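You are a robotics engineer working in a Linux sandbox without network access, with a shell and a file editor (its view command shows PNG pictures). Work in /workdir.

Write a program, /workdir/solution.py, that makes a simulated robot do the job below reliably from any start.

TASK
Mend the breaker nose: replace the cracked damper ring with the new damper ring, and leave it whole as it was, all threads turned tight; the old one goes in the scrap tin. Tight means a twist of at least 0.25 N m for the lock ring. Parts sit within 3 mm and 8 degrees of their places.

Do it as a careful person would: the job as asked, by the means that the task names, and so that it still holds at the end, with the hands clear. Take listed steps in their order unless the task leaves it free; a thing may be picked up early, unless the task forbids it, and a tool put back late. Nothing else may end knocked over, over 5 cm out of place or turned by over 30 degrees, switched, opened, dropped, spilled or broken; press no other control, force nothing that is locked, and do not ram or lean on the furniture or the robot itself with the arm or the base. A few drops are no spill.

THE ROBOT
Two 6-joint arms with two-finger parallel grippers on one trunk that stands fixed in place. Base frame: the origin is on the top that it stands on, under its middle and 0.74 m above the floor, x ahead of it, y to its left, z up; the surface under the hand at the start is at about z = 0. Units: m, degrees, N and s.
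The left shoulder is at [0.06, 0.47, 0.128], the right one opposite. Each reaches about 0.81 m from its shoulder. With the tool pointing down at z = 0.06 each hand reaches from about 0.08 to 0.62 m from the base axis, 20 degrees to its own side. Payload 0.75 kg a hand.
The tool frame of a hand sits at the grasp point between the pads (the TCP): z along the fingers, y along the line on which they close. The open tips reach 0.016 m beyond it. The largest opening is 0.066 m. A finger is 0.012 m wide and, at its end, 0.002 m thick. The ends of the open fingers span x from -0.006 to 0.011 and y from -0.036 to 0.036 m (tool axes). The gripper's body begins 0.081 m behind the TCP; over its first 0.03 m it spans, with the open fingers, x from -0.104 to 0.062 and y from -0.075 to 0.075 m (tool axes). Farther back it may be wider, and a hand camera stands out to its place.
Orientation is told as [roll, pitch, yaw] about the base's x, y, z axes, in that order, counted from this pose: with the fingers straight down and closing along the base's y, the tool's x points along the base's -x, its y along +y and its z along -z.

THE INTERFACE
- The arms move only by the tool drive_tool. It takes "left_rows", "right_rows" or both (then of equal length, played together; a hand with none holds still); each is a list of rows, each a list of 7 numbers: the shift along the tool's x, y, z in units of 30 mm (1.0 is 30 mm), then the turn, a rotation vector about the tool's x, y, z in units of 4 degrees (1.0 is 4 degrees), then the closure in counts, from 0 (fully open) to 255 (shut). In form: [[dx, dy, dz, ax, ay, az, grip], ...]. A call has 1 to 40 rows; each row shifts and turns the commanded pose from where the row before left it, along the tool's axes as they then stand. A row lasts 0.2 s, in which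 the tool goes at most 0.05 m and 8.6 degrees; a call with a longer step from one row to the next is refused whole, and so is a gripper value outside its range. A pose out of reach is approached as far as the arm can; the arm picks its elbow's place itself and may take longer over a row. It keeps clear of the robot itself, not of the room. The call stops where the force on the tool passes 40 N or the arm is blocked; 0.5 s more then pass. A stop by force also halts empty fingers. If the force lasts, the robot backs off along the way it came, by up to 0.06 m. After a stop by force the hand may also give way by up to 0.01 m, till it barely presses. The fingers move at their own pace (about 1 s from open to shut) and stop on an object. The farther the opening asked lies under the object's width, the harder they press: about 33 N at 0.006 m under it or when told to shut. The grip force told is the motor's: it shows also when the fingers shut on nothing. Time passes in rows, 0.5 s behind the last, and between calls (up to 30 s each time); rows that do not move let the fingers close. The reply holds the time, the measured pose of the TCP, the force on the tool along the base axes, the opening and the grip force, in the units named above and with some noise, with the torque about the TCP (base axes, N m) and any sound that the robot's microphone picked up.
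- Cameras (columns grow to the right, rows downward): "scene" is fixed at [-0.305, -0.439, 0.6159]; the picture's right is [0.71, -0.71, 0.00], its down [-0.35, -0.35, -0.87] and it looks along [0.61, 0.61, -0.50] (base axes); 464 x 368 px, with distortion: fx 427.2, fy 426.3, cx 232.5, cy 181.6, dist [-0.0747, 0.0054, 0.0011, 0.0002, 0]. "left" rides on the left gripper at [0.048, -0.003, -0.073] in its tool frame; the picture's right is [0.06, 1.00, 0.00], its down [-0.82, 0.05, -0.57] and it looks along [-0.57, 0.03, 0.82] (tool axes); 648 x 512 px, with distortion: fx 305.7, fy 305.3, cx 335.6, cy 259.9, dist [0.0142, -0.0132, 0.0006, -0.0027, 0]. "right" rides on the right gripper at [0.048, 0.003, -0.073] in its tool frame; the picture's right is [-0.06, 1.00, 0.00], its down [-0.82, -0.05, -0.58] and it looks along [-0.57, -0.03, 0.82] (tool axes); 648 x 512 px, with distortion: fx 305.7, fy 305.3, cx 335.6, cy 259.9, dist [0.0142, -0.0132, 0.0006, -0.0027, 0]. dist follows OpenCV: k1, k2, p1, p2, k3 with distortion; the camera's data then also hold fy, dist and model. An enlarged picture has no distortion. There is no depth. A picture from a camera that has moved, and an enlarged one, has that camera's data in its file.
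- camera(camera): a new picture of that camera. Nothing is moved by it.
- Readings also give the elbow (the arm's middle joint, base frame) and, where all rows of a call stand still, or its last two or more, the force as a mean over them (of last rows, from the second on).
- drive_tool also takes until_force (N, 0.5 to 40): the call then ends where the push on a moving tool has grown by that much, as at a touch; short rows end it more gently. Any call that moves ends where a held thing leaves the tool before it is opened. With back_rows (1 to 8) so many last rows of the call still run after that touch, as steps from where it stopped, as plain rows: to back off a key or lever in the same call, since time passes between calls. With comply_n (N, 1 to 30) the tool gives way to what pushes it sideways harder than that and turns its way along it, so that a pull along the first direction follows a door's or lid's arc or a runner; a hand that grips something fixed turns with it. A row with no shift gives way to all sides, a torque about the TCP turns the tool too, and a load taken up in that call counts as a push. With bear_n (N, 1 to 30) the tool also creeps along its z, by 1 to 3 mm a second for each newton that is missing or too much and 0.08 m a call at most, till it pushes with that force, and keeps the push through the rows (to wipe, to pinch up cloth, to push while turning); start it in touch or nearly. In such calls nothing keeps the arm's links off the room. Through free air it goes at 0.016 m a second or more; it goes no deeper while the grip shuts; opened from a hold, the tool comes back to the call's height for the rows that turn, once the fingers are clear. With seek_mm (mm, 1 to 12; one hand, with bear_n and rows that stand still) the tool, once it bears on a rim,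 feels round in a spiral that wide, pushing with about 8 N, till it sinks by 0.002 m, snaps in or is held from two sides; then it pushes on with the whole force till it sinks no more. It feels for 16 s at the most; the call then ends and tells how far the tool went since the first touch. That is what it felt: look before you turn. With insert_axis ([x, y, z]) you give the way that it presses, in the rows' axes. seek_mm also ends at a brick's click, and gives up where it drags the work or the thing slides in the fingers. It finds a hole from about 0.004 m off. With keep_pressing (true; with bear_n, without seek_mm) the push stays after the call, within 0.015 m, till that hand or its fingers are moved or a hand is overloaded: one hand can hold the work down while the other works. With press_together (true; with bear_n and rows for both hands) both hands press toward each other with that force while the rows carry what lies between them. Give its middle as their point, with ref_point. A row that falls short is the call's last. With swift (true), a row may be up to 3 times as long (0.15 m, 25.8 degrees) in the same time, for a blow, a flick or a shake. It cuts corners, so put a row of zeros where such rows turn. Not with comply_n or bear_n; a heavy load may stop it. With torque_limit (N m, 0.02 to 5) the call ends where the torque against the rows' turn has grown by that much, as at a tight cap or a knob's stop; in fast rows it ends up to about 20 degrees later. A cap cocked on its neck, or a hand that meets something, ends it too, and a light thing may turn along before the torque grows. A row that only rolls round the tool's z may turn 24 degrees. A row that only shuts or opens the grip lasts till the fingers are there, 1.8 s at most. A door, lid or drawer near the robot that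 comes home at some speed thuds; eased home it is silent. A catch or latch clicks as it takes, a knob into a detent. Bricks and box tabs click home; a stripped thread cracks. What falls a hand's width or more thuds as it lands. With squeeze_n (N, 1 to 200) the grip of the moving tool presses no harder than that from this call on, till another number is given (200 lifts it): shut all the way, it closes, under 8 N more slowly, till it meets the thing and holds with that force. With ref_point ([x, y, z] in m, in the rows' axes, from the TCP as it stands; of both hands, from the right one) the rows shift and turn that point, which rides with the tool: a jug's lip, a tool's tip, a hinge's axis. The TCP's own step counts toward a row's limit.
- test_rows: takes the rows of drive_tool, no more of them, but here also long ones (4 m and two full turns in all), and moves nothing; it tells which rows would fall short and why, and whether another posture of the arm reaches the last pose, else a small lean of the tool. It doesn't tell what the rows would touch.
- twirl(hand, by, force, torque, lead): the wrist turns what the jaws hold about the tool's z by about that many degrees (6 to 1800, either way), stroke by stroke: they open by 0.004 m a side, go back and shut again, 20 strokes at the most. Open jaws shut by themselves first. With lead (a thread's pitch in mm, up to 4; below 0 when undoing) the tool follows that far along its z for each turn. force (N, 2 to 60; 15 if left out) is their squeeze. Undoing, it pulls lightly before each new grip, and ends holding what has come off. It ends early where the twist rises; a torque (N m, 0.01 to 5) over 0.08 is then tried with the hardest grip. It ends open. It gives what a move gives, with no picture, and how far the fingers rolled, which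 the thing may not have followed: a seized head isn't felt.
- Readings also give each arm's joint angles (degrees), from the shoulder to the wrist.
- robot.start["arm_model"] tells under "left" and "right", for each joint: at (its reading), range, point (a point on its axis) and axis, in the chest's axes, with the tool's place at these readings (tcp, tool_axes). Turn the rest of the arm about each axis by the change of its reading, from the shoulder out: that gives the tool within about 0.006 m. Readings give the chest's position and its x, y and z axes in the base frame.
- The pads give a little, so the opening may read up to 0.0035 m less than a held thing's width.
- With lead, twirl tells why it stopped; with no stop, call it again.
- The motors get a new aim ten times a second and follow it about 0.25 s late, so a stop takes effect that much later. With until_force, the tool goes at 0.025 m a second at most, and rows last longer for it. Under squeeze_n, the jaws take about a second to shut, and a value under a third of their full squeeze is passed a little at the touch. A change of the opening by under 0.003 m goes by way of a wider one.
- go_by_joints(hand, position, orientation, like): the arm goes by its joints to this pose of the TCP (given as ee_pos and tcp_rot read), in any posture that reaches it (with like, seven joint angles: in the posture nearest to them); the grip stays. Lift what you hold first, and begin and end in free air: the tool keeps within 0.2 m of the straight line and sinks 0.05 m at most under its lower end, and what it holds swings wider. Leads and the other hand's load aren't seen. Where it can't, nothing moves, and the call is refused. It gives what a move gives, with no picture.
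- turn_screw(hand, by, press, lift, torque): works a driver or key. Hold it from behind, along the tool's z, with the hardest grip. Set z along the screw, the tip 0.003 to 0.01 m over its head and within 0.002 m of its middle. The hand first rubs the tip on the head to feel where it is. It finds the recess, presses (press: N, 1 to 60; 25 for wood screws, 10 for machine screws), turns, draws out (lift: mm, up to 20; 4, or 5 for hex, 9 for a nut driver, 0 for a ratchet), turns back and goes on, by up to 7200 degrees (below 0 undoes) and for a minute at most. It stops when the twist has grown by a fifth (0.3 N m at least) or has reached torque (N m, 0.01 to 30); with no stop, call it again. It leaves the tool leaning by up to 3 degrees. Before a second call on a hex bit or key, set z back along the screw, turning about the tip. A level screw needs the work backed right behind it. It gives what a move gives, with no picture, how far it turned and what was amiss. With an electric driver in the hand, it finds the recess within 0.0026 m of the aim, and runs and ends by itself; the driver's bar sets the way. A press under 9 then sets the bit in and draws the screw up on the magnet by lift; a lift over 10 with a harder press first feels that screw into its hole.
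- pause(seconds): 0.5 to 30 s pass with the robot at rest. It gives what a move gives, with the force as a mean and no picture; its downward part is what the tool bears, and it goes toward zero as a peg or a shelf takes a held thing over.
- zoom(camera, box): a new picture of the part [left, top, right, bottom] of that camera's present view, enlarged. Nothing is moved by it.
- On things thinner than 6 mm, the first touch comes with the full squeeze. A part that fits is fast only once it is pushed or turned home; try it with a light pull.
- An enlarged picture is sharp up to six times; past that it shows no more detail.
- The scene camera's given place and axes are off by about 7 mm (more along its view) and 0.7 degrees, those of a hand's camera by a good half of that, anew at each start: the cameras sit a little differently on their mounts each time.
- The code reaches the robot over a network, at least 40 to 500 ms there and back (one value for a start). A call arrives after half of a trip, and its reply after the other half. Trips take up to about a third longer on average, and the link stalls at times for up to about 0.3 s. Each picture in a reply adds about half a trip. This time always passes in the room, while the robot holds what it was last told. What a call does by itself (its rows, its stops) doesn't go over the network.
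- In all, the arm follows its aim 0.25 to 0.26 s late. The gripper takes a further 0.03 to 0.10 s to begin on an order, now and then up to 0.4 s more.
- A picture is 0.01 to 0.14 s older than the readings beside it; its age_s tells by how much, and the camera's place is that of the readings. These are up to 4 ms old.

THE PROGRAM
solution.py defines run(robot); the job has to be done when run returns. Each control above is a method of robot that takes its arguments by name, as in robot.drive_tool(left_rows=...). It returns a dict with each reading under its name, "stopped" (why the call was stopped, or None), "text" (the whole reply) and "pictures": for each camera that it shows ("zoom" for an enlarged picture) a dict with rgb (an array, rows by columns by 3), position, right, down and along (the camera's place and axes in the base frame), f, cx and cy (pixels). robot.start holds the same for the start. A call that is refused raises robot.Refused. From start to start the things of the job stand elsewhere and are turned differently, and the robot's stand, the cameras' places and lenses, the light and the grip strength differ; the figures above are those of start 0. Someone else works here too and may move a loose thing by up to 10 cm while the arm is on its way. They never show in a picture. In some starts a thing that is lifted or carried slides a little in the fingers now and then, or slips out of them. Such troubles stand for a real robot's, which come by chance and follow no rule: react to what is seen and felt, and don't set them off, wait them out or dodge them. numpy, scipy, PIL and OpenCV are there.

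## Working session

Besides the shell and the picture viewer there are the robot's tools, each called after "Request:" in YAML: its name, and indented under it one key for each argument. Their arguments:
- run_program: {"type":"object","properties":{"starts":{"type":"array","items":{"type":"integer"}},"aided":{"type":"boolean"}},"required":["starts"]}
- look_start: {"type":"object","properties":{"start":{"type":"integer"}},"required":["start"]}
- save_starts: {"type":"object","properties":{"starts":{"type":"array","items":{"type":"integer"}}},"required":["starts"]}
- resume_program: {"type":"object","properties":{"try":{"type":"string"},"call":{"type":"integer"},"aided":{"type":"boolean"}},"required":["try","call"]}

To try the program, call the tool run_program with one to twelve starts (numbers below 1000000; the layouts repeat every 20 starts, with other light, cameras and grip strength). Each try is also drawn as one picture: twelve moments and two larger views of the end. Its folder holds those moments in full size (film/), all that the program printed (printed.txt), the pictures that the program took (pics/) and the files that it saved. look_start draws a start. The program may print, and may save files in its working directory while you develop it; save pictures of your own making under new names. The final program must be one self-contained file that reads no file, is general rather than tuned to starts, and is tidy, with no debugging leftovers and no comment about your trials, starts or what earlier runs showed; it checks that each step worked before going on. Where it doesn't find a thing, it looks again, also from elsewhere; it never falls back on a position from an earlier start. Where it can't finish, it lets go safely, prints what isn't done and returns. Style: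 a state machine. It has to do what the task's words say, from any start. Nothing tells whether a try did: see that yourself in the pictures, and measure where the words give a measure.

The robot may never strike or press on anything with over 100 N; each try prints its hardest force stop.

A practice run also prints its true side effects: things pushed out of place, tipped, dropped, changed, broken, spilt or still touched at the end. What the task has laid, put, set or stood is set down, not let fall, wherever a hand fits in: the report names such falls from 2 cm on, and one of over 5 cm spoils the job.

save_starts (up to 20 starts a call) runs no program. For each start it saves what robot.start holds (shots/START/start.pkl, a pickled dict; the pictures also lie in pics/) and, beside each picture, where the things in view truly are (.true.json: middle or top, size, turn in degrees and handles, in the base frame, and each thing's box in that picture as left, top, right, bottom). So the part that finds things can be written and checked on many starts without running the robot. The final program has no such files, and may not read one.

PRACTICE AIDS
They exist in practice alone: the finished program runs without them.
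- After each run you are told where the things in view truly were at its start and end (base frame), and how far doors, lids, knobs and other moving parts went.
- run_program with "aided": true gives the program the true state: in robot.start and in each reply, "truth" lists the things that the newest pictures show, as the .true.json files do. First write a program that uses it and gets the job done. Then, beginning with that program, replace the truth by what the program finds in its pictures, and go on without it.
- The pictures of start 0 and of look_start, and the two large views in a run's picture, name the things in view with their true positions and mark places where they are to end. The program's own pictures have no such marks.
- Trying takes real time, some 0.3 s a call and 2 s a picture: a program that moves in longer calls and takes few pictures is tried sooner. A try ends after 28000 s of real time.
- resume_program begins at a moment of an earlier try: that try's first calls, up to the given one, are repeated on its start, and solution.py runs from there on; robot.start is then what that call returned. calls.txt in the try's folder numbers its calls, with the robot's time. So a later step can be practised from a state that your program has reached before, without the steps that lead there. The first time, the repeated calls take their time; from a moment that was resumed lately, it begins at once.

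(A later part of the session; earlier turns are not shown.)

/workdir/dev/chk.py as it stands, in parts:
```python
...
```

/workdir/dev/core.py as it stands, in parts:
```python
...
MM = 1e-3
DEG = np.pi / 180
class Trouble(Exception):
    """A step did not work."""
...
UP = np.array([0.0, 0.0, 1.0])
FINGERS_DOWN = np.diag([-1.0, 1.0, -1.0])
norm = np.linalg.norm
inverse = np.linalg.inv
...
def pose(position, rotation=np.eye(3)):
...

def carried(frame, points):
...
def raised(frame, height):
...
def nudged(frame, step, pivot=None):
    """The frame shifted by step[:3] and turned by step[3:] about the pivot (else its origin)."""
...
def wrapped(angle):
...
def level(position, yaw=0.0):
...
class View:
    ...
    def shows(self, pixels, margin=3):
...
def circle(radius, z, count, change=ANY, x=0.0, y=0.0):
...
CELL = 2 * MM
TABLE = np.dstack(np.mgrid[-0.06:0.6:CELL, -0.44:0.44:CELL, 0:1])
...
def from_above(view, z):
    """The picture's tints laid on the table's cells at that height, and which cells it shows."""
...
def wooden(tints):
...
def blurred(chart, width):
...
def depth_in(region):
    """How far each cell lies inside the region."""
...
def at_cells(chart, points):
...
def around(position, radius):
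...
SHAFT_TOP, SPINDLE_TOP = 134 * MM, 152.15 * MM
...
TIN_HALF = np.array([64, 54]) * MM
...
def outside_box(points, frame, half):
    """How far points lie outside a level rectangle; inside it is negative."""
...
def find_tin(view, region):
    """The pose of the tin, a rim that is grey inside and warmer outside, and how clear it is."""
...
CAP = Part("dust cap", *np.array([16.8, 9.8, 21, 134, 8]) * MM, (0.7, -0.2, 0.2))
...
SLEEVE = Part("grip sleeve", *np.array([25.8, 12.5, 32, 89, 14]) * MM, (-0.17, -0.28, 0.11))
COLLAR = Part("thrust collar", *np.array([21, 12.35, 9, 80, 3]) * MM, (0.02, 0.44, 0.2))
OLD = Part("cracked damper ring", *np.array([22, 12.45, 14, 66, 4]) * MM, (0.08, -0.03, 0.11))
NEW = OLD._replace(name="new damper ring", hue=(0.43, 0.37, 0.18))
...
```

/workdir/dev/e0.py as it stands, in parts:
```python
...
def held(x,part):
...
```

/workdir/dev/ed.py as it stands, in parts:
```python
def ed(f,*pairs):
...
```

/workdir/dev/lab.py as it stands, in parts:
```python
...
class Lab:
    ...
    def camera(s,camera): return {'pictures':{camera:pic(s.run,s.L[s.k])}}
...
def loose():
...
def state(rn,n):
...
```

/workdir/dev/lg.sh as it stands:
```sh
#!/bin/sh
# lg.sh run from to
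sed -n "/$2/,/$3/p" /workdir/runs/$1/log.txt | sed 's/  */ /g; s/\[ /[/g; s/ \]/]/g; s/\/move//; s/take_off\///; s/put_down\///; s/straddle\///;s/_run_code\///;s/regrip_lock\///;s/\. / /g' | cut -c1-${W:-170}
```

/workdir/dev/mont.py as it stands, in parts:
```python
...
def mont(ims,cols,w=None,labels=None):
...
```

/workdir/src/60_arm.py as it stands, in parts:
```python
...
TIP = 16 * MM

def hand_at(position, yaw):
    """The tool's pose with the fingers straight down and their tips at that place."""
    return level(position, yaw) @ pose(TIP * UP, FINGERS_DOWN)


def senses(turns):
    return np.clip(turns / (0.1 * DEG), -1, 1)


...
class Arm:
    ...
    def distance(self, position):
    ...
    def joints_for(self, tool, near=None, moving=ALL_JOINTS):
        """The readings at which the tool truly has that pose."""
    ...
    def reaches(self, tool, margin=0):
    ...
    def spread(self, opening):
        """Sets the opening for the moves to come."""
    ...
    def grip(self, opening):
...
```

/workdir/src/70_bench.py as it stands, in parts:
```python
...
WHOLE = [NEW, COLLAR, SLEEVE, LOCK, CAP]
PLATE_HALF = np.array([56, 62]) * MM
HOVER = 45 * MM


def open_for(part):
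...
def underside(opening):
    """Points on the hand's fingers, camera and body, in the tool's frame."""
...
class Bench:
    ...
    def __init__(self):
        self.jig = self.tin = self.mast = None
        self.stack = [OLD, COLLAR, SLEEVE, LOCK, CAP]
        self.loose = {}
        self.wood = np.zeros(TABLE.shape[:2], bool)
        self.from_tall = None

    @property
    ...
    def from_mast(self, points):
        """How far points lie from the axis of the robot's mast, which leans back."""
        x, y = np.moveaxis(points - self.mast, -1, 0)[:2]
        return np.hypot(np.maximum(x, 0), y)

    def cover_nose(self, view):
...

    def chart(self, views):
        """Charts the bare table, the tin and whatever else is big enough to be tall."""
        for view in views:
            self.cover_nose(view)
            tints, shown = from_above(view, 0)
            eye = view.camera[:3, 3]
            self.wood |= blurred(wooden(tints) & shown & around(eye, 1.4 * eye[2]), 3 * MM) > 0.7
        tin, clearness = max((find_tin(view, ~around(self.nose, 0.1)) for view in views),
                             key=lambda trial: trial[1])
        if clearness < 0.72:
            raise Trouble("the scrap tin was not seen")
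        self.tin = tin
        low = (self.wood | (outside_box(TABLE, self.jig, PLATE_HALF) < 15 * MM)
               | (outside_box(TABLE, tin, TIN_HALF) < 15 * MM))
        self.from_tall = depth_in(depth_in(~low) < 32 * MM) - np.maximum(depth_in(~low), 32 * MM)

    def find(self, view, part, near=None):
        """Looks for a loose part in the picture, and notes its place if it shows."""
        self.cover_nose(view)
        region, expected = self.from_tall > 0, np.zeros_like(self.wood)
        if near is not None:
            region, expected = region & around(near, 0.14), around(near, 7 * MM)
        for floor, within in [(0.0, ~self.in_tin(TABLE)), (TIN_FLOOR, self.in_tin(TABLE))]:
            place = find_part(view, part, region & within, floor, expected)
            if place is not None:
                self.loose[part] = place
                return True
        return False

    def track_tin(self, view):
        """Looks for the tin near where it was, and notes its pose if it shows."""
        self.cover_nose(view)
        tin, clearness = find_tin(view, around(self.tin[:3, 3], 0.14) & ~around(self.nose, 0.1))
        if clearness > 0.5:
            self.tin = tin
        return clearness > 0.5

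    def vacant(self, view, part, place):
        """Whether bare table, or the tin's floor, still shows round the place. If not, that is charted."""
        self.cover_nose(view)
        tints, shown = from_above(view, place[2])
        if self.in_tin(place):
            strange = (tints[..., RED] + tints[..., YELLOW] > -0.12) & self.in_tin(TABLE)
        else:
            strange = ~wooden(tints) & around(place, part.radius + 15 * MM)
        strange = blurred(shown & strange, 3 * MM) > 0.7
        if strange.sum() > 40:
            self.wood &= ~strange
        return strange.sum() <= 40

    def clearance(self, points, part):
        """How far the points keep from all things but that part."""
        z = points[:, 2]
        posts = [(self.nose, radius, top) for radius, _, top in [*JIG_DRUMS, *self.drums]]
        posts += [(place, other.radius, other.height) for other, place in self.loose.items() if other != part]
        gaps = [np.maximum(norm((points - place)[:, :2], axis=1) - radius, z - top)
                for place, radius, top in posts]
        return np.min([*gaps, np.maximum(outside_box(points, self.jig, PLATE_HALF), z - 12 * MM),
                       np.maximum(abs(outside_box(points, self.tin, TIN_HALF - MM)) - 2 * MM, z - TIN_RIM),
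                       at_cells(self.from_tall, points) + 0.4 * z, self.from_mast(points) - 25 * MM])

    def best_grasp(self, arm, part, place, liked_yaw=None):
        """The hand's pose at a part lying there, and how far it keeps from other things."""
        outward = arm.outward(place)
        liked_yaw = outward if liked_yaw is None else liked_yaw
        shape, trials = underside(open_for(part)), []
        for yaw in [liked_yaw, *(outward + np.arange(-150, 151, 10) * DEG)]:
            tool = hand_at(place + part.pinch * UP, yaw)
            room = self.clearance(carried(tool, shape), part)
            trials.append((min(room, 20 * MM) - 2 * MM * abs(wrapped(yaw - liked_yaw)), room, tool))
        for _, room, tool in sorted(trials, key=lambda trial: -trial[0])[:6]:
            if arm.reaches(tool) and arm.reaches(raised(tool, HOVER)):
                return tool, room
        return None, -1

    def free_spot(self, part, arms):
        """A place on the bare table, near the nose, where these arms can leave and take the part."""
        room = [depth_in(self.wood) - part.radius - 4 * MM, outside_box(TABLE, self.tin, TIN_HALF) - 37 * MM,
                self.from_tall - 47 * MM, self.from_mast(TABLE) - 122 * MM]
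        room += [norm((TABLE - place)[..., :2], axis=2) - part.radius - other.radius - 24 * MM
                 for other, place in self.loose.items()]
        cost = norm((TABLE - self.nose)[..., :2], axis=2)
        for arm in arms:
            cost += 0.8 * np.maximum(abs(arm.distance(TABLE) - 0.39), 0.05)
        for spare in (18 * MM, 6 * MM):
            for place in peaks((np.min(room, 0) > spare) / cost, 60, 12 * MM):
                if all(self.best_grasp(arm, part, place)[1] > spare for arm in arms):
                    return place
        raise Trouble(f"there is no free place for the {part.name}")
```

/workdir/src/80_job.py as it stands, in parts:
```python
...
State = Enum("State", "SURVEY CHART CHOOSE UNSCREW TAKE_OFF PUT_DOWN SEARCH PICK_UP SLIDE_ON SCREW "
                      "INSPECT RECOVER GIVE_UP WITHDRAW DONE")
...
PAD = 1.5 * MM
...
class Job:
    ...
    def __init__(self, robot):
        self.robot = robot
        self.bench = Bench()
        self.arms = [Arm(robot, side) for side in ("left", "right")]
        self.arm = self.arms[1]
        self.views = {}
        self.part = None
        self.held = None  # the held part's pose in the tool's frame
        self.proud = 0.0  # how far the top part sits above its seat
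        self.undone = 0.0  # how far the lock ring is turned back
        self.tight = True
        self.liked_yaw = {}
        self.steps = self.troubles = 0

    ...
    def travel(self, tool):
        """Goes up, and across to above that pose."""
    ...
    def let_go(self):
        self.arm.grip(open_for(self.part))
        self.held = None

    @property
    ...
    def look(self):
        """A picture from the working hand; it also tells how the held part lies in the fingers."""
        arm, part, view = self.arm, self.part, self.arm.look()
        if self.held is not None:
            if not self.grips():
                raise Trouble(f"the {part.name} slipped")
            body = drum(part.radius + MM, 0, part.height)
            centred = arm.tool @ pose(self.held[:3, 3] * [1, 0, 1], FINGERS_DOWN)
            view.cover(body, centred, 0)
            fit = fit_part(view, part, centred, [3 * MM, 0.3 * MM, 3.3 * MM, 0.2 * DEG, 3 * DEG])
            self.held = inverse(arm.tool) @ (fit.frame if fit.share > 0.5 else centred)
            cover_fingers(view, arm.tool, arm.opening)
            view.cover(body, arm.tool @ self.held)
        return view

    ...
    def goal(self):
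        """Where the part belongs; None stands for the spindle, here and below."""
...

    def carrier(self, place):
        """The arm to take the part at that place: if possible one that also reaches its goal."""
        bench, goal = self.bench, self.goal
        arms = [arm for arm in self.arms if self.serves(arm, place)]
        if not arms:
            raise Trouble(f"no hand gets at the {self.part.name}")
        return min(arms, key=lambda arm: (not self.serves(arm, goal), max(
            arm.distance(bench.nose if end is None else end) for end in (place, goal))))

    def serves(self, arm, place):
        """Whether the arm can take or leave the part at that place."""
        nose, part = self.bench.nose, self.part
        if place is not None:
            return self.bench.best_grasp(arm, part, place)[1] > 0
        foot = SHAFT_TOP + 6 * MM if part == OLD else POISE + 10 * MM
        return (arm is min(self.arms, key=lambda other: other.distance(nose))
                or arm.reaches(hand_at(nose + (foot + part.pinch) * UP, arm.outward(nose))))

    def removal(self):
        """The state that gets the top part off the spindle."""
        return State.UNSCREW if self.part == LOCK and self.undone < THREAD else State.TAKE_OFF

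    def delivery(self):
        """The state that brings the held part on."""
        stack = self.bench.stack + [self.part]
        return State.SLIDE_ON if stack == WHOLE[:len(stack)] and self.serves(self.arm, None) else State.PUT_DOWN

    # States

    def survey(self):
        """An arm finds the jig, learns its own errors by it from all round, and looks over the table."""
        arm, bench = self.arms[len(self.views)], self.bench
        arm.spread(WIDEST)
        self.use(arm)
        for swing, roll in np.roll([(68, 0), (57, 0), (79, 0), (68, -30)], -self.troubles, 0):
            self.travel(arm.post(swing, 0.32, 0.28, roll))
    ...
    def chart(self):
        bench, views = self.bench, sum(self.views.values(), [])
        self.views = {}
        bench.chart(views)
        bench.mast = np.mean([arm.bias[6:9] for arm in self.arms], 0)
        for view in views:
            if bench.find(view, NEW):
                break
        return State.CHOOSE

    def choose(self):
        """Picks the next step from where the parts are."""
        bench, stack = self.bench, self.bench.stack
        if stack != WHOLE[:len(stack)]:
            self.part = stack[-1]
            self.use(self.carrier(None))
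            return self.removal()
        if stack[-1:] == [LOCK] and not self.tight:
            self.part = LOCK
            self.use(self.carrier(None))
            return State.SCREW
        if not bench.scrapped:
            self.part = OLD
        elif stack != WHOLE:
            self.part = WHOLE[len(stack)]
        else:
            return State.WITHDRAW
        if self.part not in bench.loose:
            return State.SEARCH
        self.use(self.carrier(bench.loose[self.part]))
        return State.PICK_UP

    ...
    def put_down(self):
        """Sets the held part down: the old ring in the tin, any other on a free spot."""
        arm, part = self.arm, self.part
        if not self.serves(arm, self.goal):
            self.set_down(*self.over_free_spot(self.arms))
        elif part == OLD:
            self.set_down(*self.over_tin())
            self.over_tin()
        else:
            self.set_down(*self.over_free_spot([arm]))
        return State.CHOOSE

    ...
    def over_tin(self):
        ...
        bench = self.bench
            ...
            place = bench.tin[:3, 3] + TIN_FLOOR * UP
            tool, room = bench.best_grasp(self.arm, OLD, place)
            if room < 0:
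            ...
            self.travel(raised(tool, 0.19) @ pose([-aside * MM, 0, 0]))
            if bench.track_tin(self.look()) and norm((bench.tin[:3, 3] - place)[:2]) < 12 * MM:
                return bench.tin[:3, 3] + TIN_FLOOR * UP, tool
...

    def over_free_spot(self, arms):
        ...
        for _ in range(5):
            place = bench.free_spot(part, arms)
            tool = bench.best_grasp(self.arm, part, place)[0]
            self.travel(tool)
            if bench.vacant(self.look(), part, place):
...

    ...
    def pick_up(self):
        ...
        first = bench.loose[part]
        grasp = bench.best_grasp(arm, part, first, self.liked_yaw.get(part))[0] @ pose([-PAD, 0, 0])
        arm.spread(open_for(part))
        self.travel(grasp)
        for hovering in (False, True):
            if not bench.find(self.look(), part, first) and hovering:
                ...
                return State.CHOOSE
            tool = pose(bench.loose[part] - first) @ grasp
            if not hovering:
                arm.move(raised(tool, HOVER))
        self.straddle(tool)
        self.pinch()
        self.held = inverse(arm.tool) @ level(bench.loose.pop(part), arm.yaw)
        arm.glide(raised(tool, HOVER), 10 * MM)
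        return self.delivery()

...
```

View /workdir/v/a.png

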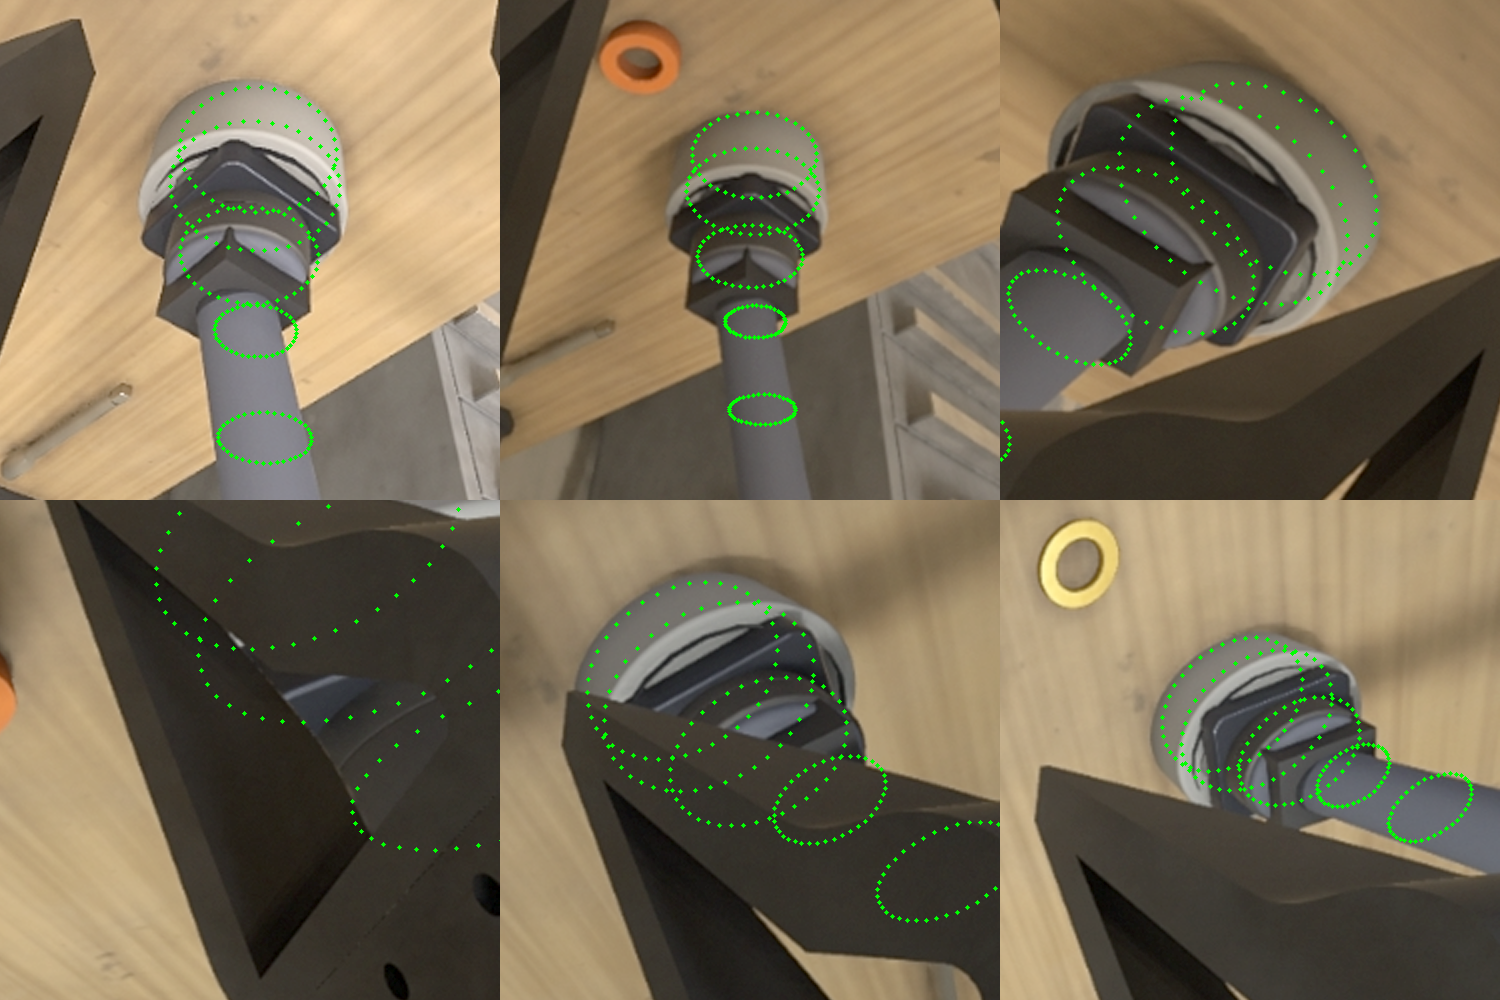

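```bash
cd /workdir/dev; cat ../src/10_geometry.py; grep -n "JIG_DRUMS\|SHAFT_TOP" ../src/40_jig.py; cat > t22.py <<'EOF'
from lab import *
ims=[];lb=[]
for s in [72,77,64,70,66,79]:
    b=state('019_start%d'%s,296).bench
    im=np.zeros((*b.wood.shape,3),'u1');im[b.wood]=(90,160,200);im[b.from_tall<=0]=(120,0,0)
    def px(p): return tuple(int(x) for x in ((p-TABLE[0,0])/CELL)[1::-1])
    cv2.circle(im,px(b.mast),24,(0,0,255),1)
    for p,q in b.loose.items(): cv2.circle(im,px(q),10,(0,255,0),1)
    ims.append(im[::-1,::-1].copy());lb.append(s)
cv2.imwrite('../v/a.png',mont(ims,3,500,lb))
EOF
python3 t22.py
```

```text
# ---------------------------------------------------------------- geometry

UP = np.array([0.0, 0.0, 1.0])
FINGERS_DOWN = np.diag([-1.0, 1.0, -1.0])
norm = np.linalg.norm
inverse = np.linalg.inv


def turn(vector):
    return cv2.Rodrigues(np.array(vector, float))[0]


def pose(position, rotation=np.eye(3)):
    frame = np.eye(4)
    frame[:3, :3], frame[:3, 3] = rotation, position
    return frame


def carried(frame, points):
    return points @ frame[:3, :3].T + frame[:3, 3]


def raised(frame, height):
    return pose(height * UP) @ frame


def nudged(frame, step, pivot=None):
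    """The frame shifted by step[:3] and turned by step[3:] about the pivot (else its origin)."""
    pivot = frame[:3, 3] if pivot is None else pivot
    return pose(pivot + step[:3], turn(step[3:6])) @ pose(-pivot) @ frame


def gap(goal, frame):
    """The step that nudges the frame onto the goal."""
    rotation = Rotation.from_matrix(goal[:3, :3] @ frame[:3, :3].T)
    return np.r_[goal[:3, 3] - frame[:3, 3], rotation.as_rotvec()]


def wrapped(angle):
    return (angle + np.pi) % (2 * np.pi) - np.pi


def bearing(vector):
    return np.arctan2(vector[1], vector[0])


def slopes(function, x):
    """The function's value and its Jacobian at x."""
    value = function(x)
    return value, np.array([(function(x + 1e-6 * e) - value) / 1e-6 for e in np.eye(len(x))]).T


def level(position, yaw=0.0):
    return pose(position, turn(yaw * UP))
3:SHAFT_TOP, SPINDLE_TOP = 134 * MM, 152.15 * MM
11:JIG_DRUMS = np.array([(30, 17, 58), (23, 58, 66), (13, 66, 133), (9, 133, 151)]) * MM
22:    outline = outline[~behind(outline[:, PLACE], eye, [*JIG_DRUMS, *drums])]
```

View /workdir/v/a.png

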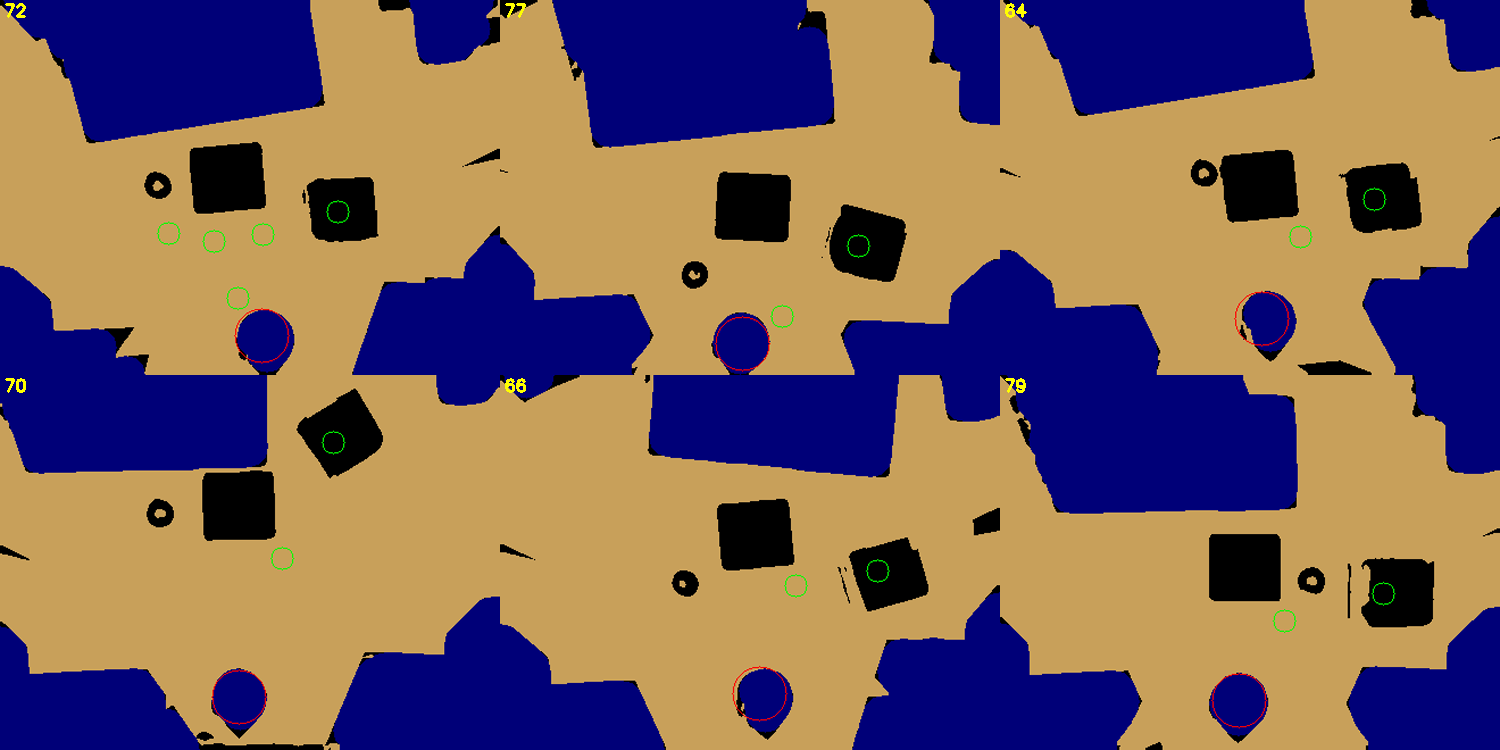

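```bash
cd /workdir/dev; python3 - <<'EOF'
from ed import ed
ed('60_arm.py',
('''def hand_at(position, yaw):''','''def senses''','''def hand_at(position, yaw, lean=0.0):
    """The tool's pose with the fingertips at that place, pointing down but for a lean about their middle."""
    upright = pose(TIP * UP, FINGERS_DOWN)
    step = np.array([0, 0, 2 * MM * abs(lean), 0, lean, 0])
    return level(position, yaw) @ nudged(upright, step, np.array([-3.2 * MM, 0, 0]))


'''))
ed('70_bench.py',
('''HOVER = 45 * MM
''','''MAST_DRUMS = np.array([(52, 0, 58), (40, 58, 104)]) * MM
HOVER = 45 * MM
UPRIGHT, ANY_LEAN = [0.0], np.array([0, 15, -15, 28, -28]) * DEG
Grasp = namedtuple("Grasp", "tool lean room")
'''),
('''        self.from_tall = None
''','''        self.known = np.zeros_like(self.wood)
        self.from_tall = None
'''),
('''        x, y = np.moveaxis(points - self.mast, -1, 0)[:2]
        return np.hypot(np.maximum(x, 0), y)
''','''        x, y, z = np.moveaxis(points - self.mast, -1, 0)
        return np.hypot(np.maximum(x + 0.15 * np.maximum(z - 75 * MM, 0), 0), y)
'''),
('''    def chart(self, views):''','''        if near is not None:''','''    def chart(self, view):
        """Charts the bare table that the picture shows. Whatever is unknown and big is taken to be tall."""
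        self.cover_nose(view)
        tints, shown = from_above(view, 0)
        eye = view.camera[:3, 3]
        self.wood |= blurred(wooden(tints) & shown & around(eye, 1.4 * eye[2]), 3 * MM) > 0.7
        self.known |= (self.wood | around(self.mast, 60 * MM)
                       | (outside_box(TABLE, self.jig, PLATE_HALF) < 15 * MM)
                       | (outside_box(TABLE, self.tin, TIN_HALF) < 15 * MM))
        unknown = depth_in(~self.known)
        self.from_tall = depth_in(unknown < 32 * MM) - np.maximum(unknown, 32 * MM)

    def find(self, view, part, near=None):
        """Looks for a loose part in the picture, and notes its place if it shows."""
        self.chart(view)
        region, expected = self.from_tall > 0, np.zeros_like(self.wood)
'''),
('''    def track_tin(self, view):''','''    def vacant''','''    def spot_tin(self, views, region=True, least=0.72):
        """Looks for the tin in the pictures, and notes its pose if it shows that clearly."""
        for view in views:
            self.cover_nose(view)
        trials = [find_tin(view, region & ~around(self.nose, 0.1)) for view in views]
        tin, clearness = max(trials, key=lambda trial: trial[1])
        if clearness > least:
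            self.tin = tin
        return clearness > least

'''),
('''        posts += [(place, other.radius''','''        posts += [(self.mast, radius, top) for radius, _, top in MAST_DRUMS]
        posts += [(place, other.radius'''),
("self.from_mast(points) - 25 * MM])","self.from_mast(points) - 22 * MM])"),
('''    def best_grasp(''','''        room = [depth_in''','''    def best_grasp(self, arm, part, place, leans=UPRIGHT, liked_yaw=None):
        """The hand's pose at a part lying there, with the first lean that keeps clear of other things."""
        outward = arm.outward(place)
        liked_yaw = outward if liked_yaw is None else liked_yaw
        shape, best = underside(open_for(part)), Grasp(None, 0, -1)
        for lean in leans:
            trials = []
            for yaw in [liked_yaw, *(outward + np.arange(-150, 151, 10) * DEG)]:
                tool = hand_at(place + part.pinch * UP, yaw, lean)
                wrist = carried(tool, -0.17 * UP)
                forearm = np.linspace(wrist, arm.shoulder + wrist * UP, 25)
                room = min(self.clearance(carried(tool, shape), part), self.from_mast(forearm).min() - 65 * MM)
                trials.append((min(room, 20 * MM) - 2 * MM * abs(wrapped(yaw - liked_yaw)), room, tool))
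            for _, room, tool in sorted(trials, key=lambda trial: -trial[0])[:10]:
                if room > best.room and arm.reaches(tool) and arm.reaches(raised(tool, HOVER)):
                    best = Grasp(tool, lean, room)
                    break
            if best.room > (8 if lean else 2) * MM:
                break
        return best

    def free_spot(self, part, hands):
        """A place on the bare table, near the nose, that these hands (arm and lean) get at."""
'''),
('''        for arm in arms:
            cost +=''','''        for arm in {arm for arm, _ in hands}:
            cost +='''),
('''self.best_grasp(arm, part, place)[1] > spare for arm in arms)''','''self.best_grasp(arm, part, place, [lean]).room > spare for arm, lean in hands)'''))
ed('80_job.py',
('''        self.proud = 0.0  #''','''        self.lean = 0.0  # how the hand leans when the held part is level
        self.proud = 0.0  #'''),
('''        self.arm.grip(open_for(self.part))
        self.held = None
''','''        self.arm.grip(open_for(self.part))
        self.held, self.lean = None, 0.0
'''),
('''pose(self.held[:3, 3] * [1, 0, 1], FINGERS_DOWN)''','''pose(self.held[:3, 3] * [1, 0, 1], hand_at(0 * UP, 0, self.lean)[:3, :3].T)'''),
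('''    def carrier(self, place):''','''        foot = SHAFT_TOP + 6 * MM if''','''    def carrier(self, place):
        """The arm to take the part at that place: if possible upright, and one that also reaches its goal."""
        def drawbacks(arm):
            return (*(not self.serves(arm, end) for end in ends),
                    max(arm.distance(self.bench.nose if end is None else end) for end in ends))

        ends = place, self.goal
        arms = [arm for arm in self.arms if self.serves(arm, place, ANY_LEAN)]
        if not arms:
            self.bench.loose.pop(self.part)
            raise Trouble(f"no hand gets at the {self.part.name}")
        return min(arms, key=drawbacks)

    def serves(self, arm, place, leans=UPRIGHT):
        """Whether the arm can take or leave the part at that place."""
        nose, part = self.bench.nose, self.part
        if place is not None:
            return self.bench.best_grasp(arm, part, place, leans).room > 0
'''),
('''        stack = self.bench.stack + [self.part]
''','''    # States''','''        stack = self.bench.stack + [self.part]
        due = stack == WHOLE[:len(stack)] and not self.lean
        return State.SLIDE_ON if due and self.serves(self.arm, None) else State.PUT_DOWN

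'''),
('''        bench.chart(views)
''','''    def choose''','''        if not bench.spot_tin(views):
            raise Trouble("the scrap tin was not seen")
        bench.mast = np.mean([arm.bias[6:9] for arm in self.arms], 0)
        for view in views:
            bench.chart(view)
        for view in views:
            if bench.find(view, NEW):
                break
        return State.CHOOSE

'''),
("        elif part == OLD:\n            self.set_down","        elif part == OLD and not self.lean:\n            self.set_down"),
("tool, room = bench.best_grasp(self.arm, OLD, place)","tool, _, room = bench.best_grasp(self.arm, OLD, place)"),
('''            if bench.track_tin(self.look()) and norm(''','''            seen = bench.spot_tin([self.look()], around(place, 0.14), 0.5)
            if seen and norm('''),
('''            place = bench.free_spot(part, arms)
            tool = bench.best_grasp(self.arm, part, place)[0]
''','''            place = bench.free_spot(part, {(self.arm, self.lean), *((arm, 0.0) for arm in arms)})
            tool = bench.best_grasp(self.arm, part, place, [self.lean]).tool
'''),
('''        grasp = bench.best_grasp(arm, part, first, self.liked_yaw.get(part))[0] @ pose([-PAD, 0, 0])
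        arm.spread(open_for(part))
        self.travel(grasp)
''','''        grasp = bench.best_grasp(arm, part, first, ANY_LEAN, self.liked_yaw.pop(part, None))
        if grasp.room <= 0:
            return State.CHOOSE
        arm.spread(open_for(part))
        self.travel(grasp.tool)
'''),
("pose(bench.loose[part] - first) @ grasp\n","pose(bench.loose[part] - first) @ grasp.tool @ pose([-PAD, 0, 0])\n"),
("        self.held = inverse(arm.tool) @ level(bench.loose.pop(part), arm.yaw)\n","        self.held, self.lean = inverse(arm.tool) @ level(bench.loose.pop(part), arm.yaw), grasp.lean\n"))
EOF
cd ..; python3 dev/build.py dev/j.py; python3 dev/chk.py; cd dev; cat > t23.py <<'EOF'
from lab import *
from multiprocessing import Pool
cv2.setNumThreads(1)
def upgrade(b):
    b.known=b.wood|around(b.mast,.06)|(outside_box(TABLE,b.jig,PLATE_HALF)<.015)|(outside_box(TABLE,b.tin,TIN_HALF)<.015)
    u=depth_in(~b.known);b.from_tall=depth_in(u<.032)-np.maximum(u,.032)
def job(a):
    s,part=a
    j=state('019_start%d'%s,296 if part==CAP else 203);b=j.bench;upgrade(b);j.part=part
    if part in b.loose:
        for a in j.arms: t=time.time();g=b.best_grasp(a,part,b.loose[part],ANY_LEAN);print(s,a.side,g.lean/DEG,g.room/MM,g.tool is not None and a.joints_for(g.tool)/DEG,time.time()-t)
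    im=np.zeros((*b.wood.shape,3),'u1');im[b.wood]=(90,160,200);im[b.from_tall<=0]=(120,0,0);im=cv2.resize(im,None,fx=2,fy=2)
    def px(p): return tuple(int(2*x) for x in ((p-TABLE[0,0])/CELL)[1::-1])
    for p,q in b.loose.items(): cv2.circle(im,px(q),20,(255,255,255),1)
    D=depth_in(b.wood)
    for x in np.arange(-.03,.42,.024):
        for y in np.arange(-.26,.26,.024):
            p=np.array([x,y,0])
            if at_cells(D,p)<part.radius+3*MM or any(norm(q-p)<part.radius+o.radius+5*MM for o,q in b.loose.items() if o!=part): continue
            gs=[]
            for a in sorted(j.arms,key=lambda a:a.distance(p)):
                gs.append(b.best_grasp(a,part,p,ANY_LEAN))
                if gs[-1].room>0: break
            g=gs[-1];cv2.circle(im,px(p),6,(0,0,255) if g.room<=0 else (0,160,0) if g.lean==0 else (255,255,0) if abs(g.lean)<.3 else (255,0,255),-1)
    return im[::-1,::-1].copy()
if __name__=='__main__':
    cv2.imwrite('../v/a.png',mont(Pool(2).map(job,[(72,COLLAR),(77,CAP),(64,SLEEVE),(70,COLLAR)]),2,800))
EOF
time python3 t23.py
```

```text
undefined []
unused ['_', '__init__', 'choose', 'give_up', 'inspect', 'pick_up', 'put_down', 'recover', 'screw', 'search', 'survey', 'take_off', 'unscrew', 'withdraw']
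long [515, 666, 988]
77 left 28.0 9.871592480405436 [81.7 57.3 40.5 23.8 96.7 57.9] 0.1325061321258545
77 right 28.0 9.668564796483613 [ 76.6  17.7 113.1  38.3  52.3  69.8] 0.09801816940307617
70 left 0.0 20.004495408283148 [80.4 47.8 55.4 -4.8 78.1 -7.3] 0.02475142478942871
70 right 0.0 20.703650006020922 [ 77.8  21.7 102.5  -4.2  54.5   0.4] 0.024454593658447266
72 left 28.0 11.178695817102984 [ 73.9  22.3 106.2  37.9  52.5  78.8] 0.09389591217041016
72 right 28.0 11.178695817102984 [79.2 53.3 49.3 24.  94.  49.4] 0.09435367584228516
64 left 0.0 -1000.0 False 0.2851114273071289
64 right 0.0 21.30748160555431 [ 47.2  12.8 113.2   3.4  54.   19.5] 0.025389432907104492
real	0m17.682s
user	0m33.206s
sys	0m0.096s
```

View /workdir/v/a.png

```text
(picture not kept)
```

```bash
cd /workdir; dev/lg.sh 019_start70 '== 2[78][0-9] SLIDE_ON lock' '== 391' | grep -v "^ T\|look$" | cut -c1-140
```

```text
(no output)
```

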